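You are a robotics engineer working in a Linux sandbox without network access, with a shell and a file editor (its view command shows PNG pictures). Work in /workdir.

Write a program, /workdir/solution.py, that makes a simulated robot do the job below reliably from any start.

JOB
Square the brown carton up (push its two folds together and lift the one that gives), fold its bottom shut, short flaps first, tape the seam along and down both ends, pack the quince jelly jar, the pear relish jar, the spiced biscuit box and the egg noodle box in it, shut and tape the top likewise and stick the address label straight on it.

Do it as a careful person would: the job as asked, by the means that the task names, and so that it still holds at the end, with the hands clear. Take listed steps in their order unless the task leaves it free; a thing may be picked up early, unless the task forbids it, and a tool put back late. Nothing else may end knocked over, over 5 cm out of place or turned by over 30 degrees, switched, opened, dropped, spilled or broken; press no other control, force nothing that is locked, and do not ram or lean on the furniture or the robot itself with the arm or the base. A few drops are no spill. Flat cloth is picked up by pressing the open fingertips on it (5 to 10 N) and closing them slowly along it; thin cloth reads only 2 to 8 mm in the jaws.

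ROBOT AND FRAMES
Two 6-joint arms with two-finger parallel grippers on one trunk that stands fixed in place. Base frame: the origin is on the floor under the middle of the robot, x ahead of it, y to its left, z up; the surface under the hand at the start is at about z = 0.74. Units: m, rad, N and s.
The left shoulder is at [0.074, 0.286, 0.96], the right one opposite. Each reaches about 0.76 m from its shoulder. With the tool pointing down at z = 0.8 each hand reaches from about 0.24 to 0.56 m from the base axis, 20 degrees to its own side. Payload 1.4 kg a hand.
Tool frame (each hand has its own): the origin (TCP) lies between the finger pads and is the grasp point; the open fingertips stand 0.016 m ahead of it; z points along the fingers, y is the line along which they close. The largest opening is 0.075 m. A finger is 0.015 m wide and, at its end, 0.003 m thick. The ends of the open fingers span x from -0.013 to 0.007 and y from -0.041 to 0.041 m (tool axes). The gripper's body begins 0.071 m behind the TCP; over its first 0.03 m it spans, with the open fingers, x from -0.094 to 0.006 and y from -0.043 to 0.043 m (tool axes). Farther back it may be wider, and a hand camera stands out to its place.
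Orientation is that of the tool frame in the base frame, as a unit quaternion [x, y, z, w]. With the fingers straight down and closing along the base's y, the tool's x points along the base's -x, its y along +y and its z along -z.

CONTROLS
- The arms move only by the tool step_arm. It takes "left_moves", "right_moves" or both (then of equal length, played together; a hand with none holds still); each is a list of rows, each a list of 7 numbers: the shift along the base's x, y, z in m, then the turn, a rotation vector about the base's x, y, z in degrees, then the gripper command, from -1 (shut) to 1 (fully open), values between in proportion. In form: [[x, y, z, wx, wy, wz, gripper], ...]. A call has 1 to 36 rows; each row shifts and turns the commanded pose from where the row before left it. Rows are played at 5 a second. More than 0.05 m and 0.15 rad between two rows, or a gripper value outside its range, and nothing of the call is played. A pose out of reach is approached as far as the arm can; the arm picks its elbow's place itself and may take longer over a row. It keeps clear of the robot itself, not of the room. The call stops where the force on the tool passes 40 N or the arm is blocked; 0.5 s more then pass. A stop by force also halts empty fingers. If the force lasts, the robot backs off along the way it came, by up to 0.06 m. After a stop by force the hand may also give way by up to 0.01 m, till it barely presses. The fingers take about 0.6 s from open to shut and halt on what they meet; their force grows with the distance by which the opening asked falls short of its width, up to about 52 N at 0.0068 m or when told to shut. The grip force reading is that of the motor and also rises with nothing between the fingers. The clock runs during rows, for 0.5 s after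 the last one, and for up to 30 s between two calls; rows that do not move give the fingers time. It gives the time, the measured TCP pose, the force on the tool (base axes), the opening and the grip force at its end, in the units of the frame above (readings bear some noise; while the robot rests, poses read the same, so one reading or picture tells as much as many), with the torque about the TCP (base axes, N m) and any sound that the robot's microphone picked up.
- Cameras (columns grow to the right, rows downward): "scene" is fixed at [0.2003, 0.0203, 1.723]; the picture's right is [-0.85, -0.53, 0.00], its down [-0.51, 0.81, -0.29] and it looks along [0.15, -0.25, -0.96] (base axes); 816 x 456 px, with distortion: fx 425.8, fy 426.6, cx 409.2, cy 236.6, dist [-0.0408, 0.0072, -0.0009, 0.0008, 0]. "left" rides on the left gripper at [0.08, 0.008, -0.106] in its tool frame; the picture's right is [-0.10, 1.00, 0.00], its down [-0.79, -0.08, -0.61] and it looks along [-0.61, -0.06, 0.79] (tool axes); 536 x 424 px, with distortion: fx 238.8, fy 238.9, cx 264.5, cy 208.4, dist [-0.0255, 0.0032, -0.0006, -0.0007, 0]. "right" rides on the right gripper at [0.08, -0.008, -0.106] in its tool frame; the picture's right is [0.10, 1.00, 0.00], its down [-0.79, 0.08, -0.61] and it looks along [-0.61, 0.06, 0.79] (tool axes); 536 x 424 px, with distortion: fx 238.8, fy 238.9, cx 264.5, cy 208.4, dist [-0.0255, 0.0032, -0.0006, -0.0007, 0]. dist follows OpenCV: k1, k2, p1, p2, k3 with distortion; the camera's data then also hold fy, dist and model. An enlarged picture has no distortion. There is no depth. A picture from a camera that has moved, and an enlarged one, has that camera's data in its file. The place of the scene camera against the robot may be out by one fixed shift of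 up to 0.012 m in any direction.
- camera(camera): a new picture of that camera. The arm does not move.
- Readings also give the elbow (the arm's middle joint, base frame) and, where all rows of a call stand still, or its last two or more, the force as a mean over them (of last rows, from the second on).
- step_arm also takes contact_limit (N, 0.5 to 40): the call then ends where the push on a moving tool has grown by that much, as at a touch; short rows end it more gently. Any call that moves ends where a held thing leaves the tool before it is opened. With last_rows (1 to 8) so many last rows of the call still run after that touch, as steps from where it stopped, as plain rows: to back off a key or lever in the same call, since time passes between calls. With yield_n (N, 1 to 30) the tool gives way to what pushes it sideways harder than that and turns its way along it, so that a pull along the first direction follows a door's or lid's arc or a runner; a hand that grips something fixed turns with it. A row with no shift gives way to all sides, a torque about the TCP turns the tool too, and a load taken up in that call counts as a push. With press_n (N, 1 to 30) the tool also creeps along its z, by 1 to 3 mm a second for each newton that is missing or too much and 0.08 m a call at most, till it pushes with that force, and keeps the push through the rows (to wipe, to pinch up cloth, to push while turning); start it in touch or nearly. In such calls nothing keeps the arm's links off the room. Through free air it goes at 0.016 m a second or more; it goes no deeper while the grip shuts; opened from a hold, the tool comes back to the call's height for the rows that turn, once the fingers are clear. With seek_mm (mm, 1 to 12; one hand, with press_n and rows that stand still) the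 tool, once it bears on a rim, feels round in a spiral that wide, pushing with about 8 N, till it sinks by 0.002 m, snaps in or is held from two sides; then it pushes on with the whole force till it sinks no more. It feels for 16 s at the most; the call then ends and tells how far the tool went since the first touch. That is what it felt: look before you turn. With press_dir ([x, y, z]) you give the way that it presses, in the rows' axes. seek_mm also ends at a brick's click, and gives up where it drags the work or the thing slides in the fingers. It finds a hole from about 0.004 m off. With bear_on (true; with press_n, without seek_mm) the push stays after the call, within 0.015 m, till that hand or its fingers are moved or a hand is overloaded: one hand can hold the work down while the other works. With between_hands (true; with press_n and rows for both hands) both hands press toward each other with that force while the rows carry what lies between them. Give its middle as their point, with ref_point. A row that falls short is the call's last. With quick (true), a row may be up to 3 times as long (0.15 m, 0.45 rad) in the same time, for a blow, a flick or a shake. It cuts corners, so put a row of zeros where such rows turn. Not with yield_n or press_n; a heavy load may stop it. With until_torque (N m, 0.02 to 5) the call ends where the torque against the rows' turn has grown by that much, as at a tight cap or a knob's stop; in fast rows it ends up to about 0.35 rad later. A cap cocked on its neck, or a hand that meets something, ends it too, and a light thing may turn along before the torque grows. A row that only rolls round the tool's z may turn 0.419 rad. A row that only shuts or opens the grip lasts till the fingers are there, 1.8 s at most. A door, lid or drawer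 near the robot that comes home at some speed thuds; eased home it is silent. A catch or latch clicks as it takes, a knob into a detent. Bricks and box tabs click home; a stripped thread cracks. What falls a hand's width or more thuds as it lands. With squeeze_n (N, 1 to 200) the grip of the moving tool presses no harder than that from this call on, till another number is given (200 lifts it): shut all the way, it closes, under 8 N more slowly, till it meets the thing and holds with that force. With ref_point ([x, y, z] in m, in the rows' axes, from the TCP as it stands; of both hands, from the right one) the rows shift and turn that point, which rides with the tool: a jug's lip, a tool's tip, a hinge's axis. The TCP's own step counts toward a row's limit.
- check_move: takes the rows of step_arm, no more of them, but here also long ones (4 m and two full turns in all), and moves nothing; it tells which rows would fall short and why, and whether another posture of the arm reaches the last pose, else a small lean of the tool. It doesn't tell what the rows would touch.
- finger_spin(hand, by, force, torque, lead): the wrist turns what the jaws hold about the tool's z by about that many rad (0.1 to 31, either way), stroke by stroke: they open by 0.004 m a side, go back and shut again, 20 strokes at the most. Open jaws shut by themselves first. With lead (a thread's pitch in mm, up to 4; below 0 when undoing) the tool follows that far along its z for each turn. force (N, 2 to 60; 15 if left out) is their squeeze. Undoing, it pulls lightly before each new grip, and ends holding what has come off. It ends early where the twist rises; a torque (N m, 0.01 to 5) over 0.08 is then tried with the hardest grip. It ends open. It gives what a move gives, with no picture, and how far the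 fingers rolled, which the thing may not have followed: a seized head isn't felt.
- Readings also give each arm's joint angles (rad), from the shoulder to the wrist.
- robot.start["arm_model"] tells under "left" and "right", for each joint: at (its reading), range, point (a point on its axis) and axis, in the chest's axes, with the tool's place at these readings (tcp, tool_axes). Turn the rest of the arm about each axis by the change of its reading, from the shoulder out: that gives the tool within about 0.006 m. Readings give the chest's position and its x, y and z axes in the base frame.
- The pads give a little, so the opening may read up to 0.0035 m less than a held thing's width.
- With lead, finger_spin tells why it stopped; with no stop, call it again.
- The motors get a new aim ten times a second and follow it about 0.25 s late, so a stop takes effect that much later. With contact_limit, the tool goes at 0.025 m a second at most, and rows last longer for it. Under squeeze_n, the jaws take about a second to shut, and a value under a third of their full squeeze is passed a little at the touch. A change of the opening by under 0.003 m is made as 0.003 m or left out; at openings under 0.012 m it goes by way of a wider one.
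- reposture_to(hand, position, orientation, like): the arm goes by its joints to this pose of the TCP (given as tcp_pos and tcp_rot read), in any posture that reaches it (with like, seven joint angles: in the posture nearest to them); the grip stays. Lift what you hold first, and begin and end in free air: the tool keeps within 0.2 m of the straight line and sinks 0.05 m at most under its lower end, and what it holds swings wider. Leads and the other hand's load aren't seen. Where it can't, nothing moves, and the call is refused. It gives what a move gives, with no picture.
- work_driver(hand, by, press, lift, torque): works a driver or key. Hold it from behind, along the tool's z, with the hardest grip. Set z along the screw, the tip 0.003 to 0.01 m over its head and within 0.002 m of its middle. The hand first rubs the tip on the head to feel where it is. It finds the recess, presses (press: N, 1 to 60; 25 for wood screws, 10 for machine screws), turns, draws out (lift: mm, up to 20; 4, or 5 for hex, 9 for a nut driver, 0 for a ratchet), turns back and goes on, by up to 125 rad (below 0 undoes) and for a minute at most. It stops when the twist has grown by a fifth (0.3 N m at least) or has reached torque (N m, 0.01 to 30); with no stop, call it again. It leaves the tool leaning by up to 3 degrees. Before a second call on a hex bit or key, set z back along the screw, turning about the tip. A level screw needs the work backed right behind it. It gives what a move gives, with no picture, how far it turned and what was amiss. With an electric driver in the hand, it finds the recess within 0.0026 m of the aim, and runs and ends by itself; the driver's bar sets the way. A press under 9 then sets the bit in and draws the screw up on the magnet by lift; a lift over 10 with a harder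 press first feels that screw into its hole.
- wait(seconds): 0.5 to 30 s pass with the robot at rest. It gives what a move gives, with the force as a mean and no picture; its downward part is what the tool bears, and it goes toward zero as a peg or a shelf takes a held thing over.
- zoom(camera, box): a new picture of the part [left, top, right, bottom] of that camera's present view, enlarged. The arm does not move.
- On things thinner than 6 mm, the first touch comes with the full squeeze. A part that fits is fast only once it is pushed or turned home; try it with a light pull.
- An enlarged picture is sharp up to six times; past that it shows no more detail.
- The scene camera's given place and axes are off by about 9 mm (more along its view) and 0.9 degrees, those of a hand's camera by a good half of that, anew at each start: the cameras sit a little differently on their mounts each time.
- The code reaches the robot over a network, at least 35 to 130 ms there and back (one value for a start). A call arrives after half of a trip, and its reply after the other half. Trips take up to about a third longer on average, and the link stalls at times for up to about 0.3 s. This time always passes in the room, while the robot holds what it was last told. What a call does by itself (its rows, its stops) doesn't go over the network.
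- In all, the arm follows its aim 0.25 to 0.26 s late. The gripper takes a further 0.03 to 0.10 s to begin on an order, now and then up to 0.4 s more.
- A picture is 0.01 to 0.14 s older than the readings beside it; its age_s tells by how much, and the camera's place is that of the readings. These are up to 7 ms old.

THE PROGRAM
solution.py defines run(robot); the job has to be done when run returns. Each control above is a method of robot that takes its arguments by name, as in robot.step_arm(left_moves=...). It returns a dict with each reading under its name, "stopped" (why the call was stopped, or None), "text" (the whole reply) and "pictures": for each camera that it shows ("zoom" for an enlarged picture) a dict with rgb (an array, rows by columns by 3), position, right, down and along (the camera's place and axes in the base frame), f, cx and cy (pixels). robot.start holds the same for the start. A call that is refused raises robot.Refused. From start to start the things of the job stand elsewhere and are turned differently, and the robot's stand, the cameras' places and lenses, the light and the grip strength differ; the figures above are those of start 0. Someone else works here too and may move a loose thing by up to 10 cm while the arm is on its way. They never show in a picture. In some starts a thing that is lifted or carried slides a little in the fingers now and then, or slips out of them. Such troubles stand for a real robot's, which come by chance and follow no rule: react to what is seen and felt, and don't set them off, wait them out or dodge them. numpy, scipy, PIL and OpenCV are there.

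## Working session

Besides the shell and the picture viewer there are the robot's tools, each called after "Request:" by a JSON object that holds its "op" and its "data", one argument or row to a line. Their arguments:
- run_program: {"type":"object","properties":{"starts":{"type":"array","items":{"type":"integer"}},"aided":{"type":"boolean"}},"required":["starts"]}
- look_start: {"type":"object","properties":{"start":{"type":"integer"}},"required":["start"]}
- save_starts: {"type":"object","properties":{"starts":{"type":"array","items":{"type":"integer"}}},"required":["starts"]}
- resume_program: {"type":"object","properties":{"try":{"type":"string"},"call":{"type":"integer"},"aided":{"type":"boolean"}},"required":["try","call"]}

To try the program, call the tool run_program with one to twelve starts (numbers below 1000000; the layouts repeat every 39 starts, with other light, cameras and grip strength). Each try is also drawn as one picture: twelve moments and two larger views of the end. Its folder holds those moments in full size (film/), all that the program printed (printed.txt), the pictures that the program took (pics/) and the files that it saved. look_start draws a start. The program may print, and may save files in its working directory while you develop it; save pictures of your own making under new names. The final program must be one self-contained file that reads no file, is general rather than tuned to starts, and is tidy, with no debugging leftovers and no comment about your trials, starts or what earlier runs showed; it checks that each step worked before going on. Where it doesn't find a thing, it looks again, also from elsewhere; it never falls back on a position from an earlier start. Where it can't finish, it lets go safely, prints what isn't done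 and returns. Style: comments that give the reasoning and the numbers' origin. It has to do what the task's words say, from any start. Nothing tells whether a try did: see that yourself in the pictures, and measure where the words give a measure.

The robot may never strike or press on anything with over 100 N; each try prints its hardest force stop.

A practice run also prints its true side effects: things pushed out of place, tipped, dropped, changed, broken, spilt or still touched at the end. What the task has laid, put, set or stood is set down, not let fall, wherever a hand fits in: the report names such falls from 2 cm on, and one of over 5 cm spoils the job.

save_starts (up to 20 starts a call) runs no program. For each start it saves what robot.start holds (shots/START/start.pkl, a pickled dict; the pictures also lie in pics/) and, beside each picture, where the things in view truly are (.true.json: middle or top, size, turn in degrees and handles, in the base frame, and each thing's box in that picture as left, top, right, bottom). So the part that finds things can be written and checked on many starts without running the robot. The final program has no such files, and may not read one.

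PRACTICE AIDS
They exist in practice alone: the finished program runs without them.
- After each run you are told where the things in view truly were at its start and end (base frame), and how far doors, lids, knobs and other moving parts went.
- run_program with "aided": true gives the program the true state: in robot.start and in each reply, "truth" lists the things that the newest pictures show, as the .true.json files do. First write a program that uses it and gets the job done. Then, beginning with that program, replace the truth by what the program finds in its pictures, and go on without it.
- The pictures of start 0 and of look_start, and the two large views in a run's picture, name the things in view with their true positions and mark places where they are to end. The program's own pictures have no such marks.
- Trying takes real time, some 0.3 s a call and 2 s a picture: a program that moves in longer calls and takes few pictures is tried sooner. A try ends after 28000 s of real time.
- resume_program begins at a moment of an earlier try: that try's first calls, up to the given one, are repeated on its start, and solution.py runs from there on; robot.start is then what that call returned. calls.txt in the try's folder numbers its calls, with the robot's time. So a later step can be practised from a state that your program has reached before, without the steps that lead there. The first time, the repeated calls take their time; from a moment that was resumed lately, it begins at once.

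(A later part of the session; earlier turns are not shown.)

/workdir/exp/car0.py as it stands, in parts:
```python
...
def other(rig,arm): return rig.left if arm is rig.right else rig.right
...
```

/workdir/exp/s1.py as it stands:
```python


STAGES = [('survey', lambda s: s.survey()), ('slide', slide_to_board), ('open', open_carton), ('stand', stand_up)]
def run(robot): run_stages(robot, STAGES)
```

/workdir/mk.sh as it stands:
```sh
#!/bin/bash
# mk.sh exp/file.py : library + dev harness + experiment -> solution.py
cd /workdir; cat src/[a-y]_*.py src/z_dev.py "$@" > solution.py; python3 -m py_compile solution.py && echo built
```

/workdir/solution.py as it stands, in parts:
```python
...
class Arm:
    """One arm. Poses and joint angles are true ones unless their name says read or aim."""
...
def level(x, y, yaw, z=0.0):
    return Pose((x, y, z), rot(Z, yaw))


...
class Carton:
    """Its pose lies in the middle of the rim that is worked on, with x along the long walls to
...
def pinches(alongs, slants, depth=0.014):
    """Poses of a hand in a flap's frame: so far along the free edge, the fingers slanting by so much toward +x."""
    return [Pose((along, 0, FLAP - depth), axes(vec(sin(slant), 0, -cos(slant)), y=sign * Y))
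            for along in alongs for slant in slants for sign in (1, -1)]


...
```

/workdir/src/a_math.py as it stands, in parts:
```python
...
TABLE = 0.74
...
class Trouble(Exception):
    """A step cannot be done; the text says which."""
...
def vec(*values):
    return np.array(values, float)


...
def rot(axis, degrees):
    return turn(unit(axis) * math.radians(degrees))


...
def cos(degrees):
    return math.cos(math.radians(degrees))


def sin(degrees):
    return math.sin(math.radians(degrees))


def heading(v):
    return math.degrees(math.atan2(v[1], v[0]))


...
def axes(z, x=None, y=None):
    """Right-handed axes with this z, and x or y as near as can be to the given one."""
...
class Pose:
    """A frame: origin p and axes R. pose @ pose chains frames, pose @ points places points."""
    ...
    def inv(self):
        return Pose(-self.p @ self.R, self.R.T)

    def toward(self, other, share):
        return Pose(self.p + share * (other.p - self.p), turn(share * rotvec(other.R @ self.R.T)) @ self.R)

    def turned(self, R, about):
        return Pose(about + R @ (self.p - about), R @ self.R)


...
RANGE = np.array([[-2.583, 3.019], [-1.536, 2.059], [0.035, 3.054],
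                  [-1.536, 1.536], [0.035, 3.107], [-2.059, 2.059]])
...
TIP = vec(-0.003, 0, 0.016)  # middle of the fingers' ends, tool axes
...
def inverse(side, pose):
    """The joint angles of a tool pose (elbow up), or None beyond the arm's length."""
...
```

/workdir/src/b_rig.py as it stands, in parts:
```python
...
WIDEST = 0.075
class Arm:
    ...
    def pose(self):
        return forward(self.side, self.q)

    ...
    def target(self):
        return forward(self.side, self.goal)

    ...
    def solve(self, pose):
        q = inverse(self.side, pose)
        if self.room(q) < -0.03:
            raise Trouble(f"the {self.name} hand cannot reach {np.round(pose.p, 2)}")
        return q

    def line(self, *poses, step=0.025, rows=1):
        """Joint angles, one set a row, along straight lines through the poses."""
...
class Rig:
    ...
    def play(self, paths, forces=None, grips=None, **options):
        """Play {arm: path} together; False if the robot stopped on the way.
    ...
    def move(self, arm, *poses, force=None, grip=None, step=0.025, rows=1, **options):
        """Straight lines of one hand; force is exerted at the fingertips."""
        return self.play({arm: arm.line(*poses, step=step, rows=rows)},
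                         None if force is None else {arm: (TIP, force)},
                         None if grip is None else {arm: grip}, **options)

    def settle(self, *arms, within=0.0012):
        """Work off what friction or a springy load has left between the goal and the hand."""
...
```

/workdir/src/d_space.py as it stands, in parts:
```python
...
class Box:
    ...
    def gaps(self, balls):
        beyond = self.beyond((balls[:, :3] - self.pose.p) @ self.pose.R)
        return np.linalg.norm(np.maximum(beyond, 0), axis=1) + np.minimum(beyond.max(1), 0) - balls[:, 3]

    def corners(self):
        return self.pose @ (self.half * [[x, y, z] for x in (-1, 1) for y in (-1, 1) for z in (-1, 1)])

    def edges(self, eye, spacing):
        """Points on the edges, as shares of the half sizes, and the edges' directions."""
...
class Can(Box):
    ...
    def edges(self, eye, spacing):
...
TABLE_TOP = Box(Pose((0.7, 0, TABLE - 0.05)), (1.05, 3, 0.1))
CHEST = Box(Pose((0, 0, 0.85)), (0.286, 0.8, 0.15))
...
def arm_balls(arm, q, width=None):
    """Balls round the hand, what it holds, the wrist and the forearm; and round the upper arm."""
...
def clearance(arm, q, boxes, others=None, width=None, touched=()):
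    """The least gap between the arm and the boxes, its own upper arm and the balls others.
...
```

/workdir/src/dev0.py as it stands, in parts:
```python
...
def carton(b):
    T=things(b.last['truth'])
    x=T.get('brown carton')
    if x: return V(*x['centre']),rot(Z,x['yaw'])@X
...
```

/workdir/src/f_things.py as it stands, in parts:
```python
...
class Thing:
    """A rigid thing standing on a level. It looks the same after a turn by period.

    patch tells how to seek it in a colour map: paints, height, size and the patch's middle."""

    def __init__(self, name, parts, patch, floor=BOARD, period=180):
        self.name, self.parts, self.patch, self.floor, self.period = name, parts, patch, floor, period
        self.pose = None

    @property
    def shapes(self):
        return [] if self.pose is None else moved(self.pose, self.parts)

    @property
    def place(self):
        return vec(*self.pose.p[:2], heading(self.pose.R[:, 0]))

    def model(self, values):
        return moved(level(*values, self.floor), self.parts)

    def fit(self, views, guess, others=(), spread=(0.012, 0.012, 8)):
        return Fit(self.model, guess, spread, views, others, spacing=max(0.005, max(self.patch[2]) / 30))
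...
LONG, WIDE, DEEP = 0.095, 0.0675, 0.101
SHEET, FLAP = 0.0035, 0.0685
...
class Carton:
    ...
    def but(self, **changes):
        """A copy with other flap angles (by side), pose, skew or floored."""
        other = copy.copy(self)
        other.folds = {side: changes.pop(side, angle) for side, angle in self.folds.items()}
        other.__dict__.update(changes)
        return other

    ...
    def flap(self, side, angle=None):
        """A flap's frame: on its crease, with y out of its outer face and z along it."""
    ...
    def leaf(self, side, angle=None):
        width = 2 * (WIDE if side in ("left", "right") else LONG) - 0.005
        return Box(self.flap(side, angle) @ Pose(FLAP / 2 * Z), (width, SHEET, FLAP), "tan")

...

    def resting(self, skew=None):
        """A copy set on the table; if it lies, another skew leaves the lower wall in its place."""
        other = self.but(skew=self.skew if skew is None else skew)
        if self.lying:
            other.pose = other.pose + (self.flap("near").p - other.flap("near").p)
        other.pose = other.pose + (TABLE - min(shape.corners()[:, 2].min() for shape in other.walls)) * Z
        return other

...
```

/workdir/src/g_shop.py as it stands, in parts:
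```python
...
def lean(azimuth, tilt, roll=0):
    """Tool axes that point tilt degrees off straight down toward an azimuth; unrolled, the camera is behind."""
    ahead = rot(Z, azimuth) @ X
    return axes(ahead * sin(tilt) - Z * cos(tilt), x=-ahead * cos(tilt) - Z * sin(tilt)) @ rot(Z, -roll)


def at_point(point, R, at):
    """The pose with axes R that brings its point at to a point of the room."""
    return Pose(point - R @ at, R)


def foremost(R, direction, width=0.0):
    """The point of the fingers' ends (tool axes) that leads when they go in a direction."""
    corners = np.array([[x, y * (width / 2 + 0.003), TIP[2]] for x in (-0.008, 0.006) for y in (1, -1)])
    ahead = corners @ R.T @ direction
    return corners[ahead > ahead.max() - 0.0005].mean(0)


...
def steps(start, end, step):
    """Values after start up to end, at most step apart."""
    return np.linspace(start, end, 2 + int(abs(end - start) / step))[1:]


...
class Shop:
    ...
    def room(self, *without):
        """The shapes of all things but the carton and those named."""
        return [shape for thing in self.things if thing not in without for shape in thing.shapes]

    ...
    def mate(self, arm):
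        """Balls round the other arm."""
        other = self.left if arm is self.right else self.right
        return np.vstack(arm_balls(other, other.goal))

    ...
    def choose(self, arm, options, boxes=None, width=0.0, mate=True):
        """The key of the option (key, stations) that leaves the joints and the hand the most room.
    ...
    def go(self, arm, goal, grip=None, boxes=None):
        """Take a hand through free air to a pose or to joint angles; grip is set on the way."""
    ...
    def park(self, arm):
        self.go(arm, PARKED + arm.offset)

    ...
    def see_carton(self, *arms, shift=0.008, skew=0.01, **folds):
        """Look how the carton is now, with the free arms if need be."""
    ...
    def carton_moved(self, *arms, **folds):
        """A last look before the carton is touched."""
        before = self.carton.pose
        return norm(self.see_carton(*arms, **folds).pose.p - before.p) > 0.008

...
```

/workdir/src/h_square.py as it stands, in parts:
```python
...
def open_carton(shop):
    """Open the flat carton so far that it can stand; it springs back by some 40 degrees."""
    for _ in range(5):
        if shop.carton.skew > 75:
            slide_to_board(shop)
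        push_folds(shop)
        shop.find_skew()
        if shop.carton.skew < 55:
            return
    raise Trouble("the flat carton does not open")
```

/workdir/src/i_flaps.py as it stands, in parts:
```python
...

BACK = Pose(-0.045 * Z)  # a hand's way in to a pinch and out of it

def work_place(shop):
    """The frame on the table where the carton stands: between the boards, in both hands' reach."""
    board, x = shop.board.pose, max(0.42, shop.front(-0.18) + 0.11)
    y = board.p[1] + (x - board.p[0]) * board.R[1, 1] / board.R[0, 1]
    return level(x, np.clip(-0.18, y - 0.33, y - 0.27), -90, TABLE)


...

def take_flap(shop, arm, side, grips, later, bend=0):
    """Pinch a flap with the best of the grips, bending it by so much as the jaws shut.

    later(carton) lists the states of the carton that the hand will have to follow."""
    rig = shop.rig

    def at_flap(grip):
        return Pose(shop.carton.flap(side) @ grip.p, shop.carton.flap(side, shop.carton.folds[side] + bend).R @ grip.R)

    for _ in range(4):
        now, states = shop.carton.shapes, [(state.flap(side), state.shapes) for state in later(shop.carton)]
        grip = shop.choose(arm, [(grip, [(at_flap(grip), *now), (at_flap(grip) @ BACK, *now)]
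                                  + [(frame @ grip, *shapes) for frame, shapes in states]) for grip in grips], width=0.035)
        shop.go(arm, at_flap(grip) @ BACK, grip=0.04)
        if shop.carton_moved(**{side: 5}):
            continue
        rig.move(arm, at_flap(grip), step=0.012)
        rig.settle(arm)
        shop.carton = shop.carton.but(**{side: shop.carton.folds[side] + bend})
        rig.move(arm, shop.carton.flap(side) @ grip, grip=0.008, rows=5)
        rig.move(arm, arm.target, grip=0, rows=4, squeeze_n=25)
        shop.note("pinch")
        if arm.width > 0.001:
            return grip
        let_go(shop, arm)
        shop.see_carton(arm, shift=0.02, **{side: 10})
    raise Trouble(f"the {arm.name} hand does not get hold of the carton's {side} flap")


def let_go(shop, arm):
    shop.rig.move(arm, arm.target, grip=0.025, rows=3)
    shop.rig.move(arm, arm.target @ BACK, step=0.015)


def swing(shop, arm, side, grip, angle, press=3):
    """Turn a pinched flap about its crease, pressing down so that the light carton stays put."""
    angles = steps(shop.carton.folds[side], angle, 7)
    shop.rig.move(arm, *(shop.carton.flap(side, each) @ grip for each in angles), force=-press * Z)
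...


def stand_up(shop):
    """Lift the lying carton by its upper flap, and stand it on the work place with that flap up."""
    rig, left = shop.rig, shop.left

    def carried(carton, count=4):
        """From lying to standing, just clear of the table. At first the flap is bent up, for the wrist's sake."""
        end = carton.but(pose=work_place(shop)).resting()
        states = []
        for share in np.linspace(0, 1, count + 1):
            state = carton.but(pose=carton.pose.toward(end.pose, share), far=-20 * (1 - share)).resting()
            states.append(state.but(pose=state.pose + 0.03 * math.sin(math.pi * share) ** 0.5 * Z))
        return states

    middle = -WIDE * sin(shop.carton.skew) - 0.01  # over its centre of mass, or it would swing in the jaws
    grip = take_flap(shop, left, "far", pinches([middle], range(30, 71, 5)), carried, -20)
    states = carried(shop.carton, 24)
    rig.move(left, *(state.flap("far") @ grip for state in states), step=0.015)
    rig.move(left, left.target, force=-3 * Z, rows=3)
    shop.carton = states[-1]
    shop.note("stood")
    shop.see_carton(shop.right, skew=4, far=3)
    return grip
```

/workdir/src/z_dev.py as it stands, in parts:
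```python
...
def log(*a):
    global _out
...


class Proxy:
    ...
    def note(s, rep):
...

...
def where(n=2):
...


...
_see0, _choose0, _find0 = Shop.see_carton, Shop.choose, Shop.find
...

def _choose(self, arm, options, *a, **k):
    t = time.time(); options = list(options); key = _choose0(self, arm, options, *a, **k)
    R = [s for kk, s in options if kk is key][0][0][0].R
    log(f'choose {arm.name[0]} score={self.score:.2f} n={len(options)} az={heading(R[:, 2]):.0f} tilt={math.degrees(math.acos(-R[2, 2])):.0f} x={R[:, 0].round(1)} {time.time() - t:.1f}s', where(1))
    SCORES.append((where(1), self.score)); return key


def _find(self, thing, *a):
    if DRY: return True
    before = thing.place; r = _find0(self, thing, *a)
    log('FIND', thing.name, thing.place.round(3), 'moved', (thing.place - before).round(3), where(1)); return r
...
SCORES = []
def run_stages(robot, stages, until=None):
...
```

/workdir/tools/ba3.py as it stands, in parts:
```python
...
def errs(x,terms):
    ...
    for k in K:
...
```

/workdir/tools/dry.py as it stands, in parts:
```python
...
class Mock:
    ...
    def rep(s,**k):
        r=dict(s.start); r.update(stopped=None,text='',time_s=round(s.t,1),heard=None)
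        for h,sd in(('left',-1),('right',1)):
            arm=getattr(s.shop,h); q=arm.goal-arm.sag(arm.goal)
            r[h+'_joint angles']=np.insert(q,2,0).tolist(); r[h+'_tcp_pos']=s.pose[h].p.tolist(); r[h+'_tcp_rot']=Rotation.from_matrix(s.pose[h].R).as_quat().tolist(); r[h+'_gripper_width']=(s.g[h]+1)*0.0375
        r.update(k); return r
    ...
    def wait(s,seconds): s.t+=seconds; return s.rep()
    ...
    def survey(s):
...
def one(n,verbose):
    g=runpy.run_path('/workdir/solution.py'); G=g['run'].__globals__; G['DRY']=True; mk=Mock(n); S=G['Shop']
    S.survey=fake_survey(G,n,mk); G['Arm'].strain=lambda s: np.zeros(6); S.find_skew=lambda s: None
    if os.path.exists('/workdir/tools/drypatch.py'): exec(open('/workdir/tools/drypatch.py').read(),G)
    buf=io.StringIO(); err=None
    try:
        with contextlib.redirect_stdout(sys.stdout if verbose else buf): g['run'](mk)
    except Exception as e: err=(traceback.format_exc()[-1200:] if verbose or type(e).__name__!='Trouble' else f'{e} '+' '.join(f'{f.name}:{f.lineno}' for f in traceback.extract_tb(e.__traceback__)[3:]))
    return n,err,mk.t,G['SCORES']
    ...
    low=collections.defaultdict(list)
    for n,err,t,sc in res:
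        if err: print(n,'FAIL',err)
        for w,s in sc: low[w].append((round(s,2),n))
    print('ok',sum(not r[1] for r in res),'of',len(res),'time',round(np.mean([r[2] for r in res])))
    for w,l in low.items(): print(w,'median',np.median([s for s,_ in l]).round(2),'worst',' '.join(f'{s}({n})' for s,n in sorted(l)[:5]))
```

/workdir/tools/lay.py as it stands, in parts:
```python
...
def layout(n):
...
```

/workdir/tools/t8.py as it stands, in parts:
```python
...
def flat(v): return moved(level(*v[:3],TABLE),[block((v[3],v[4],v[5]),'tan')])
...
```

```bash
cd /workdir; python3 - <<'E'
p='tools/dry.py'; s=open(p).read()
s=s.replace("r[h+'_gripper_width']=(s.g[h]+1)*0.0375","r[h+'_gripper_width']=max((s.g[h]+1)*0.0375,getattr(arm,'mock_w',0.003))")
s=s.replace("""    for n,err,t,sc in res:
        if err: print(n,'FAIL',err)
""","""    errs=collections.defaultdict(list)
    for n,err,t,sc in res:
        if err: errs[__import__('re').sub(r'\\[.*?\\]','[]',err)].append(n)
    for e,l in errs.items(): print('FAIL',l,e.replace('_choose','').replace('the ',''))
    for n,err,t,sc in res:
""")
s=s.replace("""    for w,l in low.items(): print(""","""    for w,l in low.items():
      if min(l)[0]<float(os.environ.get('LOW',0.9)): print(""")
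open(p,'w').write(s)
p='src/z_dev.py'; s=open(p).read()
a=s.index("def _choose("); b=s.index("def _find(")
s=s[:a]+'''def why(self, arm, stations, boxes=None, width=0.0, mate=True):
    names = {id(CHEST): 'chest', id(TABLE_TOP): 'table'}; out = []
    others = self.mate(arm) if mate is True else None if mate is False else mate
    for k, (pose, *touched) in enumerate(stations):
        q = inverse(arm.side, pose); r = arm.room(q)
        if q is None: out.append((-9, f's{k}:far')); continue
        j = np.minimum(q - RANGE[:, 0], RANGE[:, 1] - q).argmin(); out.append((r / 0.15, f's{k}:J{j + 1} {r:.2f}'))
        for b in [CHEST, *(self.room() if boxes is None else boxes)]:
            g = b.gaps(arm_balls(arm, q, width)[0]).min(); out.append((g / 0.012, f's{k}:{names.get(id(b), b.paint)} {g:.3f}'))
        for i, b in enumerate([TABLE_TOP, *touched]):
            g = clearance(arm, q, [], None, width, [b]); out.append((g / 0.012, f's{k}:touch{i - 1} {g:.3f}'))
        if others is not None: g = clearance(arm, q, [], others, width); out.append((g / 0.012, f's{k}:mate {g:.3f}'))
    out.sort(); return out[0][0], ', '.join(t for _, t in out[:3])


def _choose(self, arm, options, *a, **k):
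    t = time.time(); options = list(options)
    try: key = _choose0(self, arm, options, *a, **k)
    except Trouble:
        rooms = [min(arm.room(inverse(arm.side, s[0])) for s in st) for _, st in options]
        for w in sorted(why(self, arm, options[i][1], *a, **k) for i in np.argsort(rooms)[-12:])[-3:]: log('  WHY', w[1], where(1))
        raise
    st = [s for kk, s in options if kk is key][0]; R = st[0][0].R
    log(f'choose {arm.name[0]} {self.score:.2f} #{[kk is key for kk, s in options].index(True)}/{len(options)} az={heading(R[:, 2]):.0f} tilt={math.degrees(math.acos(-R[2, 2])):.0f} x={R[:, 0].round(1)} {time.time() - t:.1f}s', why(self, arm, st, *a, **k)[1] if self.score < 0.9 else '', where(1))
    SCORES.append((where(2), self.score)); return key


'''+s[b:]
open(p,'w').write(s)
E
export OMP_NUM_THREADS=1; ./mk.sh exp/s1.py; for n in 28 1 2 4 19 0; do python3 tools/dry.py -v $n | grep -A0 'WHY\|take_flap' | grep -v File | head -3| cut -c1-200; done
```

```text
built
choose l 0.24 #14/18 az=-71 tilt=82 x=[ 0.9  0.3 -0.3] 0.0s s1:J4 0.03, s1:lid 0.003, s1:chest 0.007 <take_flap:1545>
--
<take_flap:1545 stand_up:1589> median 0.24 worst 0.24(28)
  WHY s6:J6 -0.25, s5:J6 -0.16, s5:touch8 -0.012 <take_flap:1545>
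  WHY s1:chest -0.020, s6:J6 -0.23, s5:J6 -0.16 <take_flap:1545>
  WHY s1:J4 -0.23, s1:chest -0.018, s0:J4 -0.09 <take_flap:1545>
  WHY s6:far, s5:J6 -0.36, s0:lid -0.023 <take_flap:1545>
  WHY s6:J6 -0.69, s5:J6 -0.47, s0:lid -0.034 <take_flap:1545>
  WHY s6:J6 -0.61, s5:J6 -0.41, s0:lid -0.029 <take_flap:1545>
  WHY s1:J4 -0.28, s1:chest -0.014, s0:J4 -0.13 <take_flap:1545>
  WHY s6:J6 -0.27, s5:J6 -0.18, s1:J4 -0.16 <take_flap:1545>
  WHY s6:J6 -0.25, s1:chest -0.016, s5:J6 -0.17 <take_flap:1545>
choose l -0.46 #12/18 az=-62 tilt=80 x=[ 0.8  0.5 -0.3] 0.0s s1:chest -0.005, s1:J4 0.00, s0:lid 0.008 <take_flap:1545>
--
<take_flap:1545 stand_up:1589> median -0.46 worst -0.46(19)
choose l -0.34 #16/18 az=-69 tilt=83 x=[ 0.9  0.4 -0.3] 0.0s s0:purple -0.004, s1:purple -0.001, s3:touch8 0.004 <take_flap:1545>
--
<take_flap:1545 stand_up:1589> median -0.34 worst -0.34(0)
```

```bash
cd /workdir; python3 - <<'E'
p='src/i_flaps.py'; s=open(p).read()
a=s.index('def take_flap'); b=s.index('def let_go')
s=s[:a]+'''def tipped(carton, angle):
    """A lying carton with its near end raised by an angle, about the far edge that it rests on."""
    edge = carton.pose @ vec(0, 0, -DEEP - (0.002 if carton.floored else FLAP))
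    return carton.but(pose=carton.pose.turned(rot(carton.pose.R[:, 0], -angle), vec(*edge[:2], TABLE)))


def take_flap(shop, arm, side, grips, later, tip=0):
    """Pinch a flap with the best of the grips; later(carton) lists the states that the hand will follow.

    With tip, the hand comes from so much above, and its lower finger tips the carton up to suit."""
    rig = shop.rig

    def closing(grip, share):
        start, end = (tipped(shop.carton, angle).flap(side) for angle in (share * tip, tip))
        edge = vec(grip.p[0], 0, FLAP)
        return Pose(start @ edge + end.R @ (grip.p - edge + (1 - share) * 0.0004 * tip * Y), end.R @ grip.R)

    for _ in range(4):
        now, states = shop.carton.shapes, [(state.flap(side), state.shapes) for state in later(tipped(shop.carton, tip))]
        grip = shop.choose(arm, [(grip, [(closing(grip, 0), *now), (closing(grip, 0) @ BACK, *now)]
                                  + [(frame @ grip, *shapes) for frame, shapes in states]) for grip in grips], width=0.04)
        shop.go(arm, closing(grip, 0) @ BACK, grip=0.04 + 0.0004 * tip)
        if shop.carton_moved(**{side: 5}):
            continue
        rig.move(arm, closing(grip, 0), step=0.012)
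        rig.settle(arm)
        rig.move(arm, *(closing(grip, share) for share in steps(0, 1, 2 / (8 + tip))), grip=0.008)
        rig.move(arm, arm.target, grip=0, rows=4, squeeze_n=25)
        shop.note("pinch")
        if arm.width > 0.001:
            shop.carton = tipped(shop.carton, tip)
            return grip
        let_go(shop, arm)
        shop.see_carton(arm, shift=0.02, **{side: 10})
    raise Trouble(f"the {arm.name} hand does not get hold of the carton's {side} flap")


'''+s[b:]
a=s.index('    def carried('); b=s.index('    middle =')
s=s[:a]+'''    def carried(carton, count=3):
        """From tipped to standing, just clear of the table."""
        end = carton.but(pose=work_place(shop)).resting()
        states = [(carton.but(pose=carton.pose.toward(end.pose, share)), share) for share in np.linspace(0, 1, count + 1)]
        return [state.but(pose=state.pose + (TABLE - state.lowest + 0.03 * sin(180 * share) ** 0.5) * Z) for state, share in states]

'''+s[b:]
s=s.replace("carried, -20)","carried, TIPPED)")
s=s.replace("BACK = Pose","TIPPED = 35\nBACK = Pose")
open(p,'w').write(s)
p='src/f_things.py'; s=open(p).read()
s=s.replace("""        other.pose = other.pose + (TABLE - min(shape.corners()[:, 2].min() for shape in other.walls)) * Z
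""","""        other.pose = other.pose + (TABLE - other.lowest) * Z
""")
s=s.replace("""    def resting(self""","""    @property
    def lowest(self):
        return min(shape.corners()[:, 2].min() for shape in self.walls)

    def resting(self""")
open(p,'w').write(s)
E
export OMP_NUM_THREADS=1; ./mk.sh exp/s1.py; for n in 28 1 2 4 19 0; do python3 tools/dry.py -v $n | grep 'WHY\|choose.*take_flap' | grep -v File | head -3| cut -c1-200; done
```

```text
built
choose l 0.71 #10/18 az=-65 tilt=71 x=[ 0.7  0.5 -0.5] 0.0s s0:touch11 0.009, s0:lid 0.014, s1:chest 0.018 <take_flap:1558>
choose l 0.75 #8/18 az=-60 tilt=68 x=[ 0.7  0.6 -0.4] 0.0s s0:touch11 0.009, s1:chest 0.010, s0:chest 0.017 <take_flap:1558>
  WHY s4:far, s5:far, s3:touch8 -0.013 <take_flap:1558>
  WHY s5:J6 -0.69, s4:J6 -0.42, s0:lid -0.026 <take_flap:1558>
  WHY s5:J6 -0.61, s4:J6 -0.37, s0:lid -0.017 <take_flap:1558>
choose l 0.53 #8/18 az=-56 tilt=68 x=[ 0.6  0.6 -0.4] 0.0s s1:chest 0.006, s0:touch11 0.009, s0:chest 0.014 <take_flap:1558>
choose l 0.62 #12/18 az=-65 tilt=73 x=[ 0.7  0.5 -0.5] 0.0s s0:touch11 0.007, s0:lid 0.008, s1:lid 0.014 <take_flap:1558>
  WHY s5:J6 -0.52, s4:J6 -0.35, s3:J6 -0.17 <take_flap:1558>
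  WHY s5:J6 -0.47, s4:J6 -0.33, s3:J6 -0.16 <take_flap:1558>
  WHY s0:purple -0.009, s1:purple -0.003, s0:touch11 0.007 <take_flap:1558>
```

```bash
cd /workdir; cat > tools/t12.py <<'E'
exec(open('/workdir/solution.py').read())
L=Arm('left'); L.grip=0.04
def rm(P):
    q=inverse(-1,P)
    if q is None: return ' far  '
    j=np.minimum(q - RANGE[:, 0], RANGE[:, 1] - q).argmin(); return f'J{j+1}{L.room(q):+.1f}'
print('standing: rows place, cols slant 30..70 (camera down)')
for x,y,yaw in ((0.42,-0.18,-90),(0.42,-0.27,-90),(0.47,-0.18,-90),(0.47,-0.27,-90),(0.42,-0.18,-70),(0.42,-0.27,-70),(0.47,-0.27,-70),(0.47,-0.18,-70),(0.42,-0.1,-90),(0.47,-0.1,-90)):
    c=Carton(level(x,y,yaw),44).resting()
    print(x,y,yaw,*[rm(c.flap('far')@pinches([-0.057],[s])[0]) for s in range(30,81,10)],'|',*[rm(c.flap('far')@pinches([-0.057],[s])[1]) for s in range(30,81,10)])
E
python3 tools/t12.py; python3 - <<'E'
exec(open('/workdir/tools/lay.py').read().split("if __name__")[0])
print([(n,*layout(n)['B'].p[:2].round(2),round(heading(layout(n)['B'].R[:,0]))) for n in range(39) if 'B' in layout(n)])
E
```

```text
standing: rows place, cols slant 30..70 (camera down)
0.42 -0.18 -90  far    far    far   J3+0.8 J5+0.7 J5+0.6 |  far   J6-0.3 J6-0.4 J6-0.5 J6-0.6 J6-0.8
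0.42 -0.27 -90  far    far    far    far    far   J5+0.8 |  far    far    far   J6-0.6 J6-0.7 J6-0.9
0.47 -0.18 -90  far    far    far    far   J3+0.7 J5+0.6 |  far    far   J6-0.3 J6-0.4 J6-0.6 J6-0.8
0.47 -0.27 -90  far    far    far    far    far    far   |  far    far    far    far    far   J6-0.9
0.42 -0.18 -70  far    far   J3+0.9 J5+1.1 J5+1.1 J4+1.0 | J6-0.7 J6-0.7 J6-0.7 J6-0.8 J6-0.9 J6-1.0
0.42 -0.27 -70  far    far    far   J3+0.6 J3+1.0 J4+1.1 |  far   J6-0.8 J6-0.8 J6-0.9 J6-0.9 J6-1.0
0.47 -0.27 -70  far    far    far    far   J3+0.6 J3+1.0 |  far    far   J6-0.8 J6-0.8 J6-0.9 J6-1.0
0.47 -0.18 -70  far    far    far   J3+0.9 J5+1.0 J5+1.0 |  far   J6-0.6 J6-0.7 J6-0.8 J6-0.9 J6-1.0
0.42 -0.1 -90  far    far   J4+0.7 J5+0.7 J5+0.6 J5+0.5 | J6-0.2 J6-0.2 J6-0.2 J6-0.3 J6-0.5 J6-0.8
0.47 -0.1 -90  far    far    far   J5+0.7 J5+0.6 J5+0.5 |  far   J6-0.1 J6-0.2 J6-0.3 J6-0.5 J6-0.7
[(0, np.float64(0.43), np.float64(0.03), -88), (1, np.float64(0.48), np.float64(0.19), -95), (2, np.float64(0.53), np.float64(0.0), -100), (3, np.float64(0.44), np.float64(0.05), -90), (4, np.float64(0.43), np.float64(0.19), -91), (6, np.float64(0.53), np.float64(0.1), 99), (7, np.float64(0.44), np.float64(0.14), -88), (8, np.float64(0.5), np.float64(0.04), -89), (9, np.float64(0.49), np.float64(0.08), -86), (10, np.float64(0.5), np.float64(0.17), -89), (12, np.float64(0.44), np.float64(0.17), -93), (13, np.float64(0.48), np.float64(0.13), -86), (14, np.float64(0.54), np.float64(0.12), -94), (15, np.float64(0.5), np.float64(-0.03), -92), (16, np.float64(0.53), np.float64(-0.03), -90), (17, np.float64(0.53), np.float64(0.12), -93), (18, np.float64(0.38), np.float64(0.12), -92), (19, np.float64(0.5), np.float64(0.13), -90), (20, np.float64(0.44), np.float64(0.14), -83), (21, np.float64(0.43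), np.float64(0.14), -86), (22, np.float64(0.48), np.float64(0.03), -91), (23, np.float64(0.39), np.float64(-0.02), -89), (24, np.float64(0.49), np.float64(-0.03), -93), (26, np.float64(0.44), np.float64(0.03), -91), (27, np.float64(0.49), np.float64(0.04), -86), (28, np.float64(0.49), np.float64(0.08), -95), (29, np.float64(0.48), np.float64(0.08), -90), (30, np.float64(0.5), np.float64(0.04), -91), (31, np.float64(0.48), np.float64(0.2), -96), (32, np.float64(0.43), np.float64(0.13), -93), (33, np.float64(0.44), np.float64(0.04), -87), (34, np.float64(0.49), np.float64(0.2), -88), (35, np.float64(0.43), np.float64(0.18), -89), (37, np.float64(0.44), np.float64(0.2), -91), (38, np.float64(0.44), np.float64(0.02), -98)]
```

```bash
cd /workdir; python3 - <<'E'
p='src/i_flaps.py'; s=open(p).read()
a=s.index('def stand_up')
s=s[:a]+'''def stand_up(shop):
    """Lift the lying carton by its upper flap, and stand it on the work place with that flap up."""

    def carried(carton, count=3):
        """From tipped to standing, just clear of the table."""
        end = carton.but(pose=work_place(shop)).resting()
        states = [(carton.but(pose=carton.pose.toward(end.pose, share)), share) for share in np.linspace(0, 1, count + 1)]
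        return [state.but(pose=state.pose + (TABLE - state.lowest + 0.03 * sin(180 * share) ** 0.5) * Z)
                for state, share in states]

    middle = -WIDE * sin(shop.carton.skew)  # over its centre of mass, or it would swing in the jaws
    grip = take_flap(shop, shop.right, "far", pinches([middle], range(-40, 21, 10)), carried, TIPPED)
    states = carried(shop.carton, 16)
    shop.rig.move(shop.right, *(state.flap("far") @ grip for state in states))
    shop.rig.move(shop.right, shop.right.target, force=-3 * Z, rows=3)
    shop.carton = states[-1]
    shop.note("stood")
    shop.see_carton(shop.left, skew=4, far=3)
    shop.grip = grip
    return grip


def side_pinches(side):
    """The left hand's pinches at the left end of a long flap, from where it can fold it."""
    sign = 1 if side == "far" else -1
    return pinches([-0.082 * sign, -0.075 * sign], [slant * sign for slant in (40, 50, 60, 70, 80)], 0.018)


def square_up(shop):
    """With a hand on each long flap, skew the standing carton the other way till it springs back to square."""
    rig, left, right = shop.rig, shop.left, shop.right
    take_flap(shop, left, "near", side_pinches("near"), lambda carton: [carton.but(skew=skew) for skew in (0, -48)])

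    def shear(grips, skew, force):
        states = [shop.carton.but(skew=each) for each in steps(shop.carton.skew, skew, 6)]
        push = force * shop.carton.pose.R[:, 0]
        rig.play({arm: [arm.solve(state.flap(side) @ grip) for state in states] for arm, (side, grip) in grips.items()},
                 {left: [(vec(0, 0, 0), -push - 2 * Z)], right: [(vec(0, 0, 0), push - 2 * Z)]})
        shop.carton = states[-1]

    # The creases yield beyond about 40 degrees and stop at 45; they take their set within seconds.
    for seconds in (8, 12, 16, 20):
        grips = {arm: (side, shop.carton.flap(side).inv() @ arm.pose) for arm, side in ((left, "near"), (right, "far"))}
        way = -np.sign(shop.carton.skew)
        shear(grips, 48 * way, 5 * way)
        shop.note("over")
        rig.robot.wait(seconds=seconds if way < 0 else 1)
        shear(grips, 0, 0)
        rig.settle(left, right)
        rig.move(right, right.target, grip=0.02, rows=4)
        shop.see_carton(skew=5)
        if abs(shop.carton.skew) < 2.5:
            break
        rig.move(right, shop.carton.flap("far") @ grips[right][1], grip=0.008, rows=3)
        rig.move(right, right.target, grip=0, rows=4)
    if abs(shop.carton.skew) > 6:
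        raise Trouble("the carton does not stay square")
    let_go(shop, right)
    let_go(shop, left)
    shop.go(left, left.target + (0, 0.06, 0.05))


def start_fold(shop, side):
    """Bend a short flap in between the long ones. Pushed from upright, it would catch on their edges."""
    right, sign = shop.right, 1 if side == "right" else -1
    grip = take_flap(shop, right, side, pinches([0.035 * sign, 0.02 * sign, 0], [-slant * sign for slant in (0, 8, 15, 25, 35)], 0.012),
                     lambda carton: [carton.but(**{side: angle}) for angle in (28, 56)])
    swing(shop, right, side, grip, 56, 4)
    shop.note("prefold")
    swing(shop, right, side, grip, 26, 2)
    let_go(shop, right)
    shop.see_carton(skew=2, **{side: 10})


def on_flap(carton, side, angle, R, at, along, out=0.055, gap=0.0):
    """The pose with axes R whose point at lies on a flap's outer face, so far along and out from its crease."""
    return at_point(carton.flap(side, angle) @ vec(along, SHEET / 2 + gap, out), R, at)


def press_shorts(shop):
    """Push both short flaps flat, one against the other, and leave them under the right hand's two fingers."""
    rig, left, right = shop.rig, shop.left, shop.right

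    def by_right(key, angle, gap=0.0):
        # It stands on the far half, and leaves the near long flap room to pass.
        R = shop.carton.pose.R @ axes(vec(0, sin(key[0]), -cos(key[0])), x=-Y)
        return on_flap(shop.carton, "right", angle, R, outer, -key[1], 0.057, gap)

    def by_left(key, angle, gap=0.0):
        R = lean(heading(shop.carton.pose.R[:, 0]) + key[0], *key[1:3])
        return on_flap(shop.carton, "left", angle, R, foremost(R, -shop.carton.flap("left", angle).R[:, 1]), key[3], 0.045, gap)

    def stations(by, key):
        longs = [shop.carton.leaf(side) for side in ("near", "far")]
        return [(by(key, angle, gap), *longs) for angle, gap in ((25, 0.015), (55, 0), (92, 0))]

    outer = vec(-0.001, -0.038, TIP[2])
    while True:
        right_key = shop.choose(right, [(key, stations(by_right, key)) for key in ((24, 0.02), (28, 0.025))], None, WIDEST, False)
        keys = [(azimuth, tilt, roll, along) for azimuth in (-10, 0, 10, 20) for tilt in (40, 50, 60, 70)
                for roll in (-30, 0, 30) for along in (-0.03, -0.015, 0)]
        left_key = shop.choose(left, [(key, stations(by_left, key)) for key in keys],
                               mate=arm_balls(right, right.solve(by_right(right_key, 90)), WIDEST)[0])
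        shop.go(right, by_right(right_key, shop.carton.folds["right"], 0.015), grip=WIDEST)
        shop.go(left, by_left(left_key, shop.carton.folds["left"], 0.015), grip=0)
        if not shop.carton_moved(left=5, right=5):
            break
    shares = steps(0, 1, 0.06)
    paths, forces = {}, {}
    for arm, side, by, key, at, late in ((left, "left", by_left, left_key, TIP, 92), (right, "right", by_right, right_key, outer, 72)):
        angles = np.r_[[20] * 3, np.interp(shares, (0, 0.45, 0.8, 1), (20, 58, late, 92))]
        paths[arm] = [arm.solve(by(key, angle)) for angle in angles]
        forces[arm] = [(at, -np.interp(angle, (25, 55), (0, 2.3)) * shop.carton.flap(side, angle).R[:, 1]) for angle in angles]
    rig.play(paths, forces)
    shop.note("shorts")
    along = shop.carton.pose.R[:, 0]
    rig.play({right: [right.goal], left: left.line(left.target + 0.02 * Z - 0.01 * along, rows=3)}, {right: (TIP, -4.2 * Z)})
    rig.move(left, left.target + 0.03 * Z - 0.06 * along)
    rig.settle(right)
    shop.carton = shop.carton.but(left=90, right=90)
    shop.see_carton(skew=2, left=10, right=10)


def fold_long(shop, side):
    """Fold a long flap nearly flat by its left end, which the left hand then still holds."""
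    grip = take_flap(shop, shop.left, side, side_pinches(side), lambda carton: [carton.but(**{side: angle}) for angle in (40, 75)])
    swing(shop, shop.left, side, grip, 75)
    shop.note("folded")
    return grip


def press_longs(shop):
    """Fold both long flaps over the short ones, and leave them under the left hand's two fingers."""
    rig, left, right = shop.rig, shop.left, shop.right
    fold_long(shop, "near")
    # The right hand changes from the short flaps to the near one, which now holds them down.
    rig.move(right, right.target + 0.05 * Z, step=0.02)
    R = right.target.R
    rig.move(right, on_flap(shop.carton, "near", 73, R, foremost(R, -Z), -0.05, 0.045) + 0.03 * Z, grip=0)
    rig.move(right, right.target - 0.03 * Z, force=-2 * Z, step=0.01)
    rig.move(left, left.target, grip=0.012, rows=3)
    rig.move(left, left.target @ BACK, step=0.012)
    rig.move(right, on_flap(shop.carton, "near", 90, R, foremost(R, -Z), -0.05, 0.045), force=-8 * Z, rows=4)
    shop.carton = shop.carton.but(near=90)
    shop.see_carton(near=5)
    swing(shop, left, "far", fold_long(shop, "far"), 45, 1)
    let_go(shop, left)
    shop.see_carton(far=10)
    hold_longs(shop)
    rig.move(right, right.target @ Pose(-0.08 * Z), step=0.02)
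    shop.see_carton(near=5, far=5)


def hold_longs(shop):
    """Come down on the long flaps with a finger on each, and draw the fingers in as the flaps go flat."""
    rig, left, rim = shop.rig, shop.left, shop.carton.pose
    options = []
    for tilt in (45, 55, 65, 72):
        pose = at_point(rim @ vec(-0.045, 0, 0.002), lean(heading(rim.R[:, 0]), tilt), vec(0.006, 0, TIP[2]))
        options.append((pose, [(pose, *shop.carton.walls), (pose + 0.075 * Z,)]))
    pose = shop.choose(left, options, width=0.062)
    shop.go(left, pose + 0.075 * Z, grip=0.062)
    rig.move(left, pose + 0.04 * Z, step=0.012)
    rig.move(left, pose, grip=0.024, force=-8 * Z, step=0.006)
    shop.carton = shop.carton.but(near=90, far=90)
    shop.note("held")
'''
open(p,'w').write(s)
E
cat > exp/s1.py <<'E'


STAGES = [('survey', lambda s: s.survey()), ('slide', slide_to_board), ('open', open_carton), ('stand', stand_up), ('square', square_up),
  ('pre', lambda s: (start_fold(s, 'right'), start_fold(s, 'left'))), ('shorts', press_shorts), ('longs', press_longs)]
def run(robot): run_stages(robot, STAGES)
E
export OMP_NUM_THREADS=1; ./mk.sh exp/s1.py; python3 tools/dry.py -v 28 | grep -v NOTE | cut -c1-200 | tail -22
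```

```text
built
  File "/workdir/tools/dry.py", line 45, in one
    with contextlib.redirect_stdout(sys.stdout if verbose else buf): g[](mk)
                                                                     ~~~~~~~~^^^^
  File "/workdir/solution.py", line 1916, in run
    def run(robot): run_stages(robot, STAGES)
                    ~~~~~~~~~~^^^^^^^^^^^^^^^
  File "/workdir/solution.py", line 1905, in run_stages
    try: stage(shop)
         ~~~~~^^^^^^
  File "/workdir/solution.py", line 1599, in stand_up
    grip = take_flap(shop, shop.right, "far", pinches([], range(-40, 21, 10)), carried, TIPPED)
  File "/workdir/solution.py", line 1558, in take_flap
    grip = shop.choose(arm, []
                              + []) for grip in grips], width=0.04)
  File "/workdir/solution.py", line 1874, in 
    try: key = 0(self, arm, options, *a, **k)
               ~~~~~~~~^^^^^^^^^^^^^^^^^^^^^^^^^^^^^
  File "/workdir/solution.py", line 1256, in choose
    raise Trouble(f"{arm.name} hand has no room to work")
sol.Trouble: right hand has no room to work

ok 0 of 1 time 49
```

```bash
cd /workdir; python3 - <<'E'
p='tools/dry.py'; s=open(p).read()
s=s.replace("if verbose or type(e).__name__!='Trouble'","if type(e).__name__!='Trouble'")
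s=s.replace("errs[__import__('re').sub(r'\\[.*?\\]','[]',err)]","errs[err if 'File' in err else __import__('re').sub(r'\\[.*?\\]','[]',err)]")
s=s.replace("[-1200:]","[-500:]")
open(p,'w').write(s)
E
export OMP_NUM_THREADS=1; for n in 28 16; do python3 tools/dry.py -v $n | grep -v NOTE | cut -c1-200 | tail -6; done
```

```text
choose l 1.05 #535/602 az=5 tilt=35 x=[0.3 0.9 0.2] 0.3s  <pin_lower_flap:1458>
  WHY s1:mate -0.045, s0:mate -0.035, s1:J3 -0.08 <take_flap:1558>
  WHY s1:mate -0.040, s0:mate -0.035, s4:touch9 -0.006 <take_flap:1558>
  WHY s0:mate -0.040, s1:mate -0.037, s4:touch11 -0.018 <take_flap:1558>
FAIL [28] right hand has no room to work stand_up:1599 take_flap:1558 :1874 choose:1256
ok 0 of 1 time 49
choose l 1.05 #331/602 az=-20 tilt=50 x=[-0.2  0.8 -0.6] 0.2s  <pin_lower_flap:1458>
  WHY s0:mate -0.051, s1:mate -0.045, s5:J4 -0.04 <take_flap:1558>
  WHY s1:mate -0.050, s0:mate -0.030, s1:J3 0.02 <take_flap:1558>
  WHY s1:mate -0.041, s0:mate -0.039, s2:touch9 -0.006 <take_flap:1558>
FAIL [16] right hand has no room to work stand_up:1599 take_flap:1558 :1874 choose:1256
ok 0 of 1 time 47
```

```bash
cd /workdir; python3 - <<'E'
p='src/h_square.py'; s=open(p).read()
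s=s.replace("""        if shop.carton.skew < 55:
            return
""","""        if shop.carton.skew < 55:
            return shop.park(shop.left)
""")
open(p,'w').write(s)
E
export OMP_NUM_THREADS=1; ./mk.sh exp/s1.py; for n in 28 16; do python3 tools/dry.py -v $n | grep -v NOTE | cut -c1-200 | tail -n +4; done; grep -n PARKED src/c_calib.py
```

```text
built
choose r 0.12 #9/14 az=-5 tilt=55 x=[-0.1 -1.  -0. ] 0.0s s1:chest 0.001, s5:J4 0.03, s0:touch11 0.013 <take_flap:1558>
choose l -0.45 #7/20 az=-90 tilt=70 x=[ 0.   0.3 -0.9] 0.0s s3:touch8 -0.005, s2:touch8 -0.005, s3:mate -0.004 <take_flap:1558>
FAIL [28] right hand cannot reach [] square_up:1632 shear:1624 solve:239
ok 0 of 1 time 87
<take_flap:1558 stand_up:1599> median 0.12 worst 0.12(28)
<take_flap:1558 square_up:1619> median -0.45 worst -0.45(28)
choose r 0.30 #9/14 az=0 tilt=55 x=[ 0. -1.  0.] 0.0s s5:J4 0.04, s1:J3 0.07, s0:J3 0.16 <take_flap:1558>
choose l -0.45 #7/20 az=-90 tilt=70 x=[ 0.   0.3 -0.9] 0.0s s3:touch8 -0.005, s2:touch8 -0.005, s3:mate -0.004 <take_flap:1558>
FAIL [16] right hand cannot reach [] square_up:1632 shear:1624 solve:239
ok 0 of 1 time 85
<take_flap:1558 stand_up:1599> median 0.3 worst 0.3(16)
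<take_flap:1558 square_up:1619> median -0.45 worst -0.45(16)
170:PARKED = np.radians([-55, -10, 100, 75, 90, 0])  # out to the side, clear of the work and of the scene camera
175:    rig.play({arm: joint_line(arm.side, arm.goal, PARKED) for arm in rig.arms})
181:        rig.play({arm: joint_line(arm.side, arm.goal, PARKED)})
```

```bash
cd /workdir; cat > tools/t12.py <<'E'
exec(open('/workdir/solution.py').read())
DRY=True
class S(Shop):
    def __init__(s): s.left,s.right=Arm('left'),Arm('right'); s.things=[]
s=S()
def sc(arm,side,grips,states,info):
    try:
        g=_choose0(s,arm,[(i,[(st.flap(side)@g,*st.shapes) for st in states]) for i,g in enumerate(grips)],[],0.01,False)
        return f'{s.score:5.2f}{str(info[g//2]):13s}'
    except Trouble: return ' none'+' '*13
def P(al,sl,d): return pinches(al,sl,d),[(int(a*1000),b) for a in al for b in sl]
print('place            L near            L far             R right shear     R left prefold    L far side')
for x in (0.40,0.45):
  for y in (-0.18,-0.24,-0.30):
    for yaw in (-90,-70):
        c=Carton(level(x,y,yaw),0).resting(); sh=[c.but(skew=k) for k in (44,0,-48)]
        g=P((0.06,0.04,0.02,0),(-40,-50,-60,-70),0.012); a=sc(s.left,'near',g[0],sh,g[1])
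        g=P((-0.06,-0.04,-0.02,0),(40,50,60,70),0.012); b=sc(s.left,'far',g[0],sh,g[1])
        g=P((0.045,0.035,0.02),(0,-10,-20,-30,-40),0.012); d=sc(s.right,'right',g[0],sh+[c.but(right=56)],g[1])
        g=P((-0.045,-0.035,-0.02),(0,10,20,30,40),0.012); e=sc(s.right,'left',g[0],[c,c.but(left=56)],g[1])
        c2=c.but(left=90,right=90,near=90); g=P((-0.082,-0.075),(40,50,60,70,80),0.018); f=sc(s.left,'far',g[0],[c2.but(far=k) for k in (0,40,75)],g[1])
        print(x,y,yaw,a,b,d,e,f)
E
python3 tools/t12.py
```

```text
place            L near            L far             R right shear     R left prefold    L far side
0.4 -0.18 -90  0.60(60, -40)      0.50(-20, 60)      0.73(20, -20)      0.73(-45, 0)       0.51(-82, 80)    
0.4 -0.18 -70  0.60(60, -40)      0.60(-60, 40)      0.73(35, -10)      0.73(-45, 0)       0.51(-82, 80)    
0.4 -0.24 -90  0.53(40, -50)      0.41(-20, 70)      0.73(35, -10)      0.73(-45, 0)       0.51(-82, 80)    
0.4 -0.24 -70  0.53(60, -50)      0.50(-20, 60)      0.73(35, -10)      0.73(-20, 20)      0.51(-82, 80)    
0.4 -0.3 -90  0.50(40, -60)      none               0.73(20, -20)      0.73(-35, 10)      0.51(-82, 80)    
0.4 -0.3 -70  0.50(40, -60)      0.08(-60, 60)      0.73(35, -10)      0.73(-20, 20)      0.51(-82, 80)    
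0.45 -0.18 -90  0.60(60, -40)      0.41(-20, 70)      0.73(20, -20)      0.73(-35, 10)      0.51(-82, 80)    
0.45 -0.18 -70  0.60(60, -40)      0.50(-20, 60)      0.73(20, -20)      0.73(-35, 10)      0.51(-82, 80)    
0.45 -0.24 -90  0.50(40, -60)      none               0.73(35, -10)      0.73(-45, 0)       0.51(-82, 80)    
0.45 -0.24 -70  0.53(60, -50)      0.41(-20, 70)      0.73(35, -10)      0.73(-20, 20)      0.51(-82, 80)    
0.45 -0.3 -90  0.08(40, -70)      none               0.73(35, -10)      0.73(-45, 0)       0.51(-82, 80)    
0.45 -0.3 -70  0.08(40, -70)     -0.48(-60, 70)      0.62(35, -10)      0.73(-20, 20)      0.51(-82, 80)    
```

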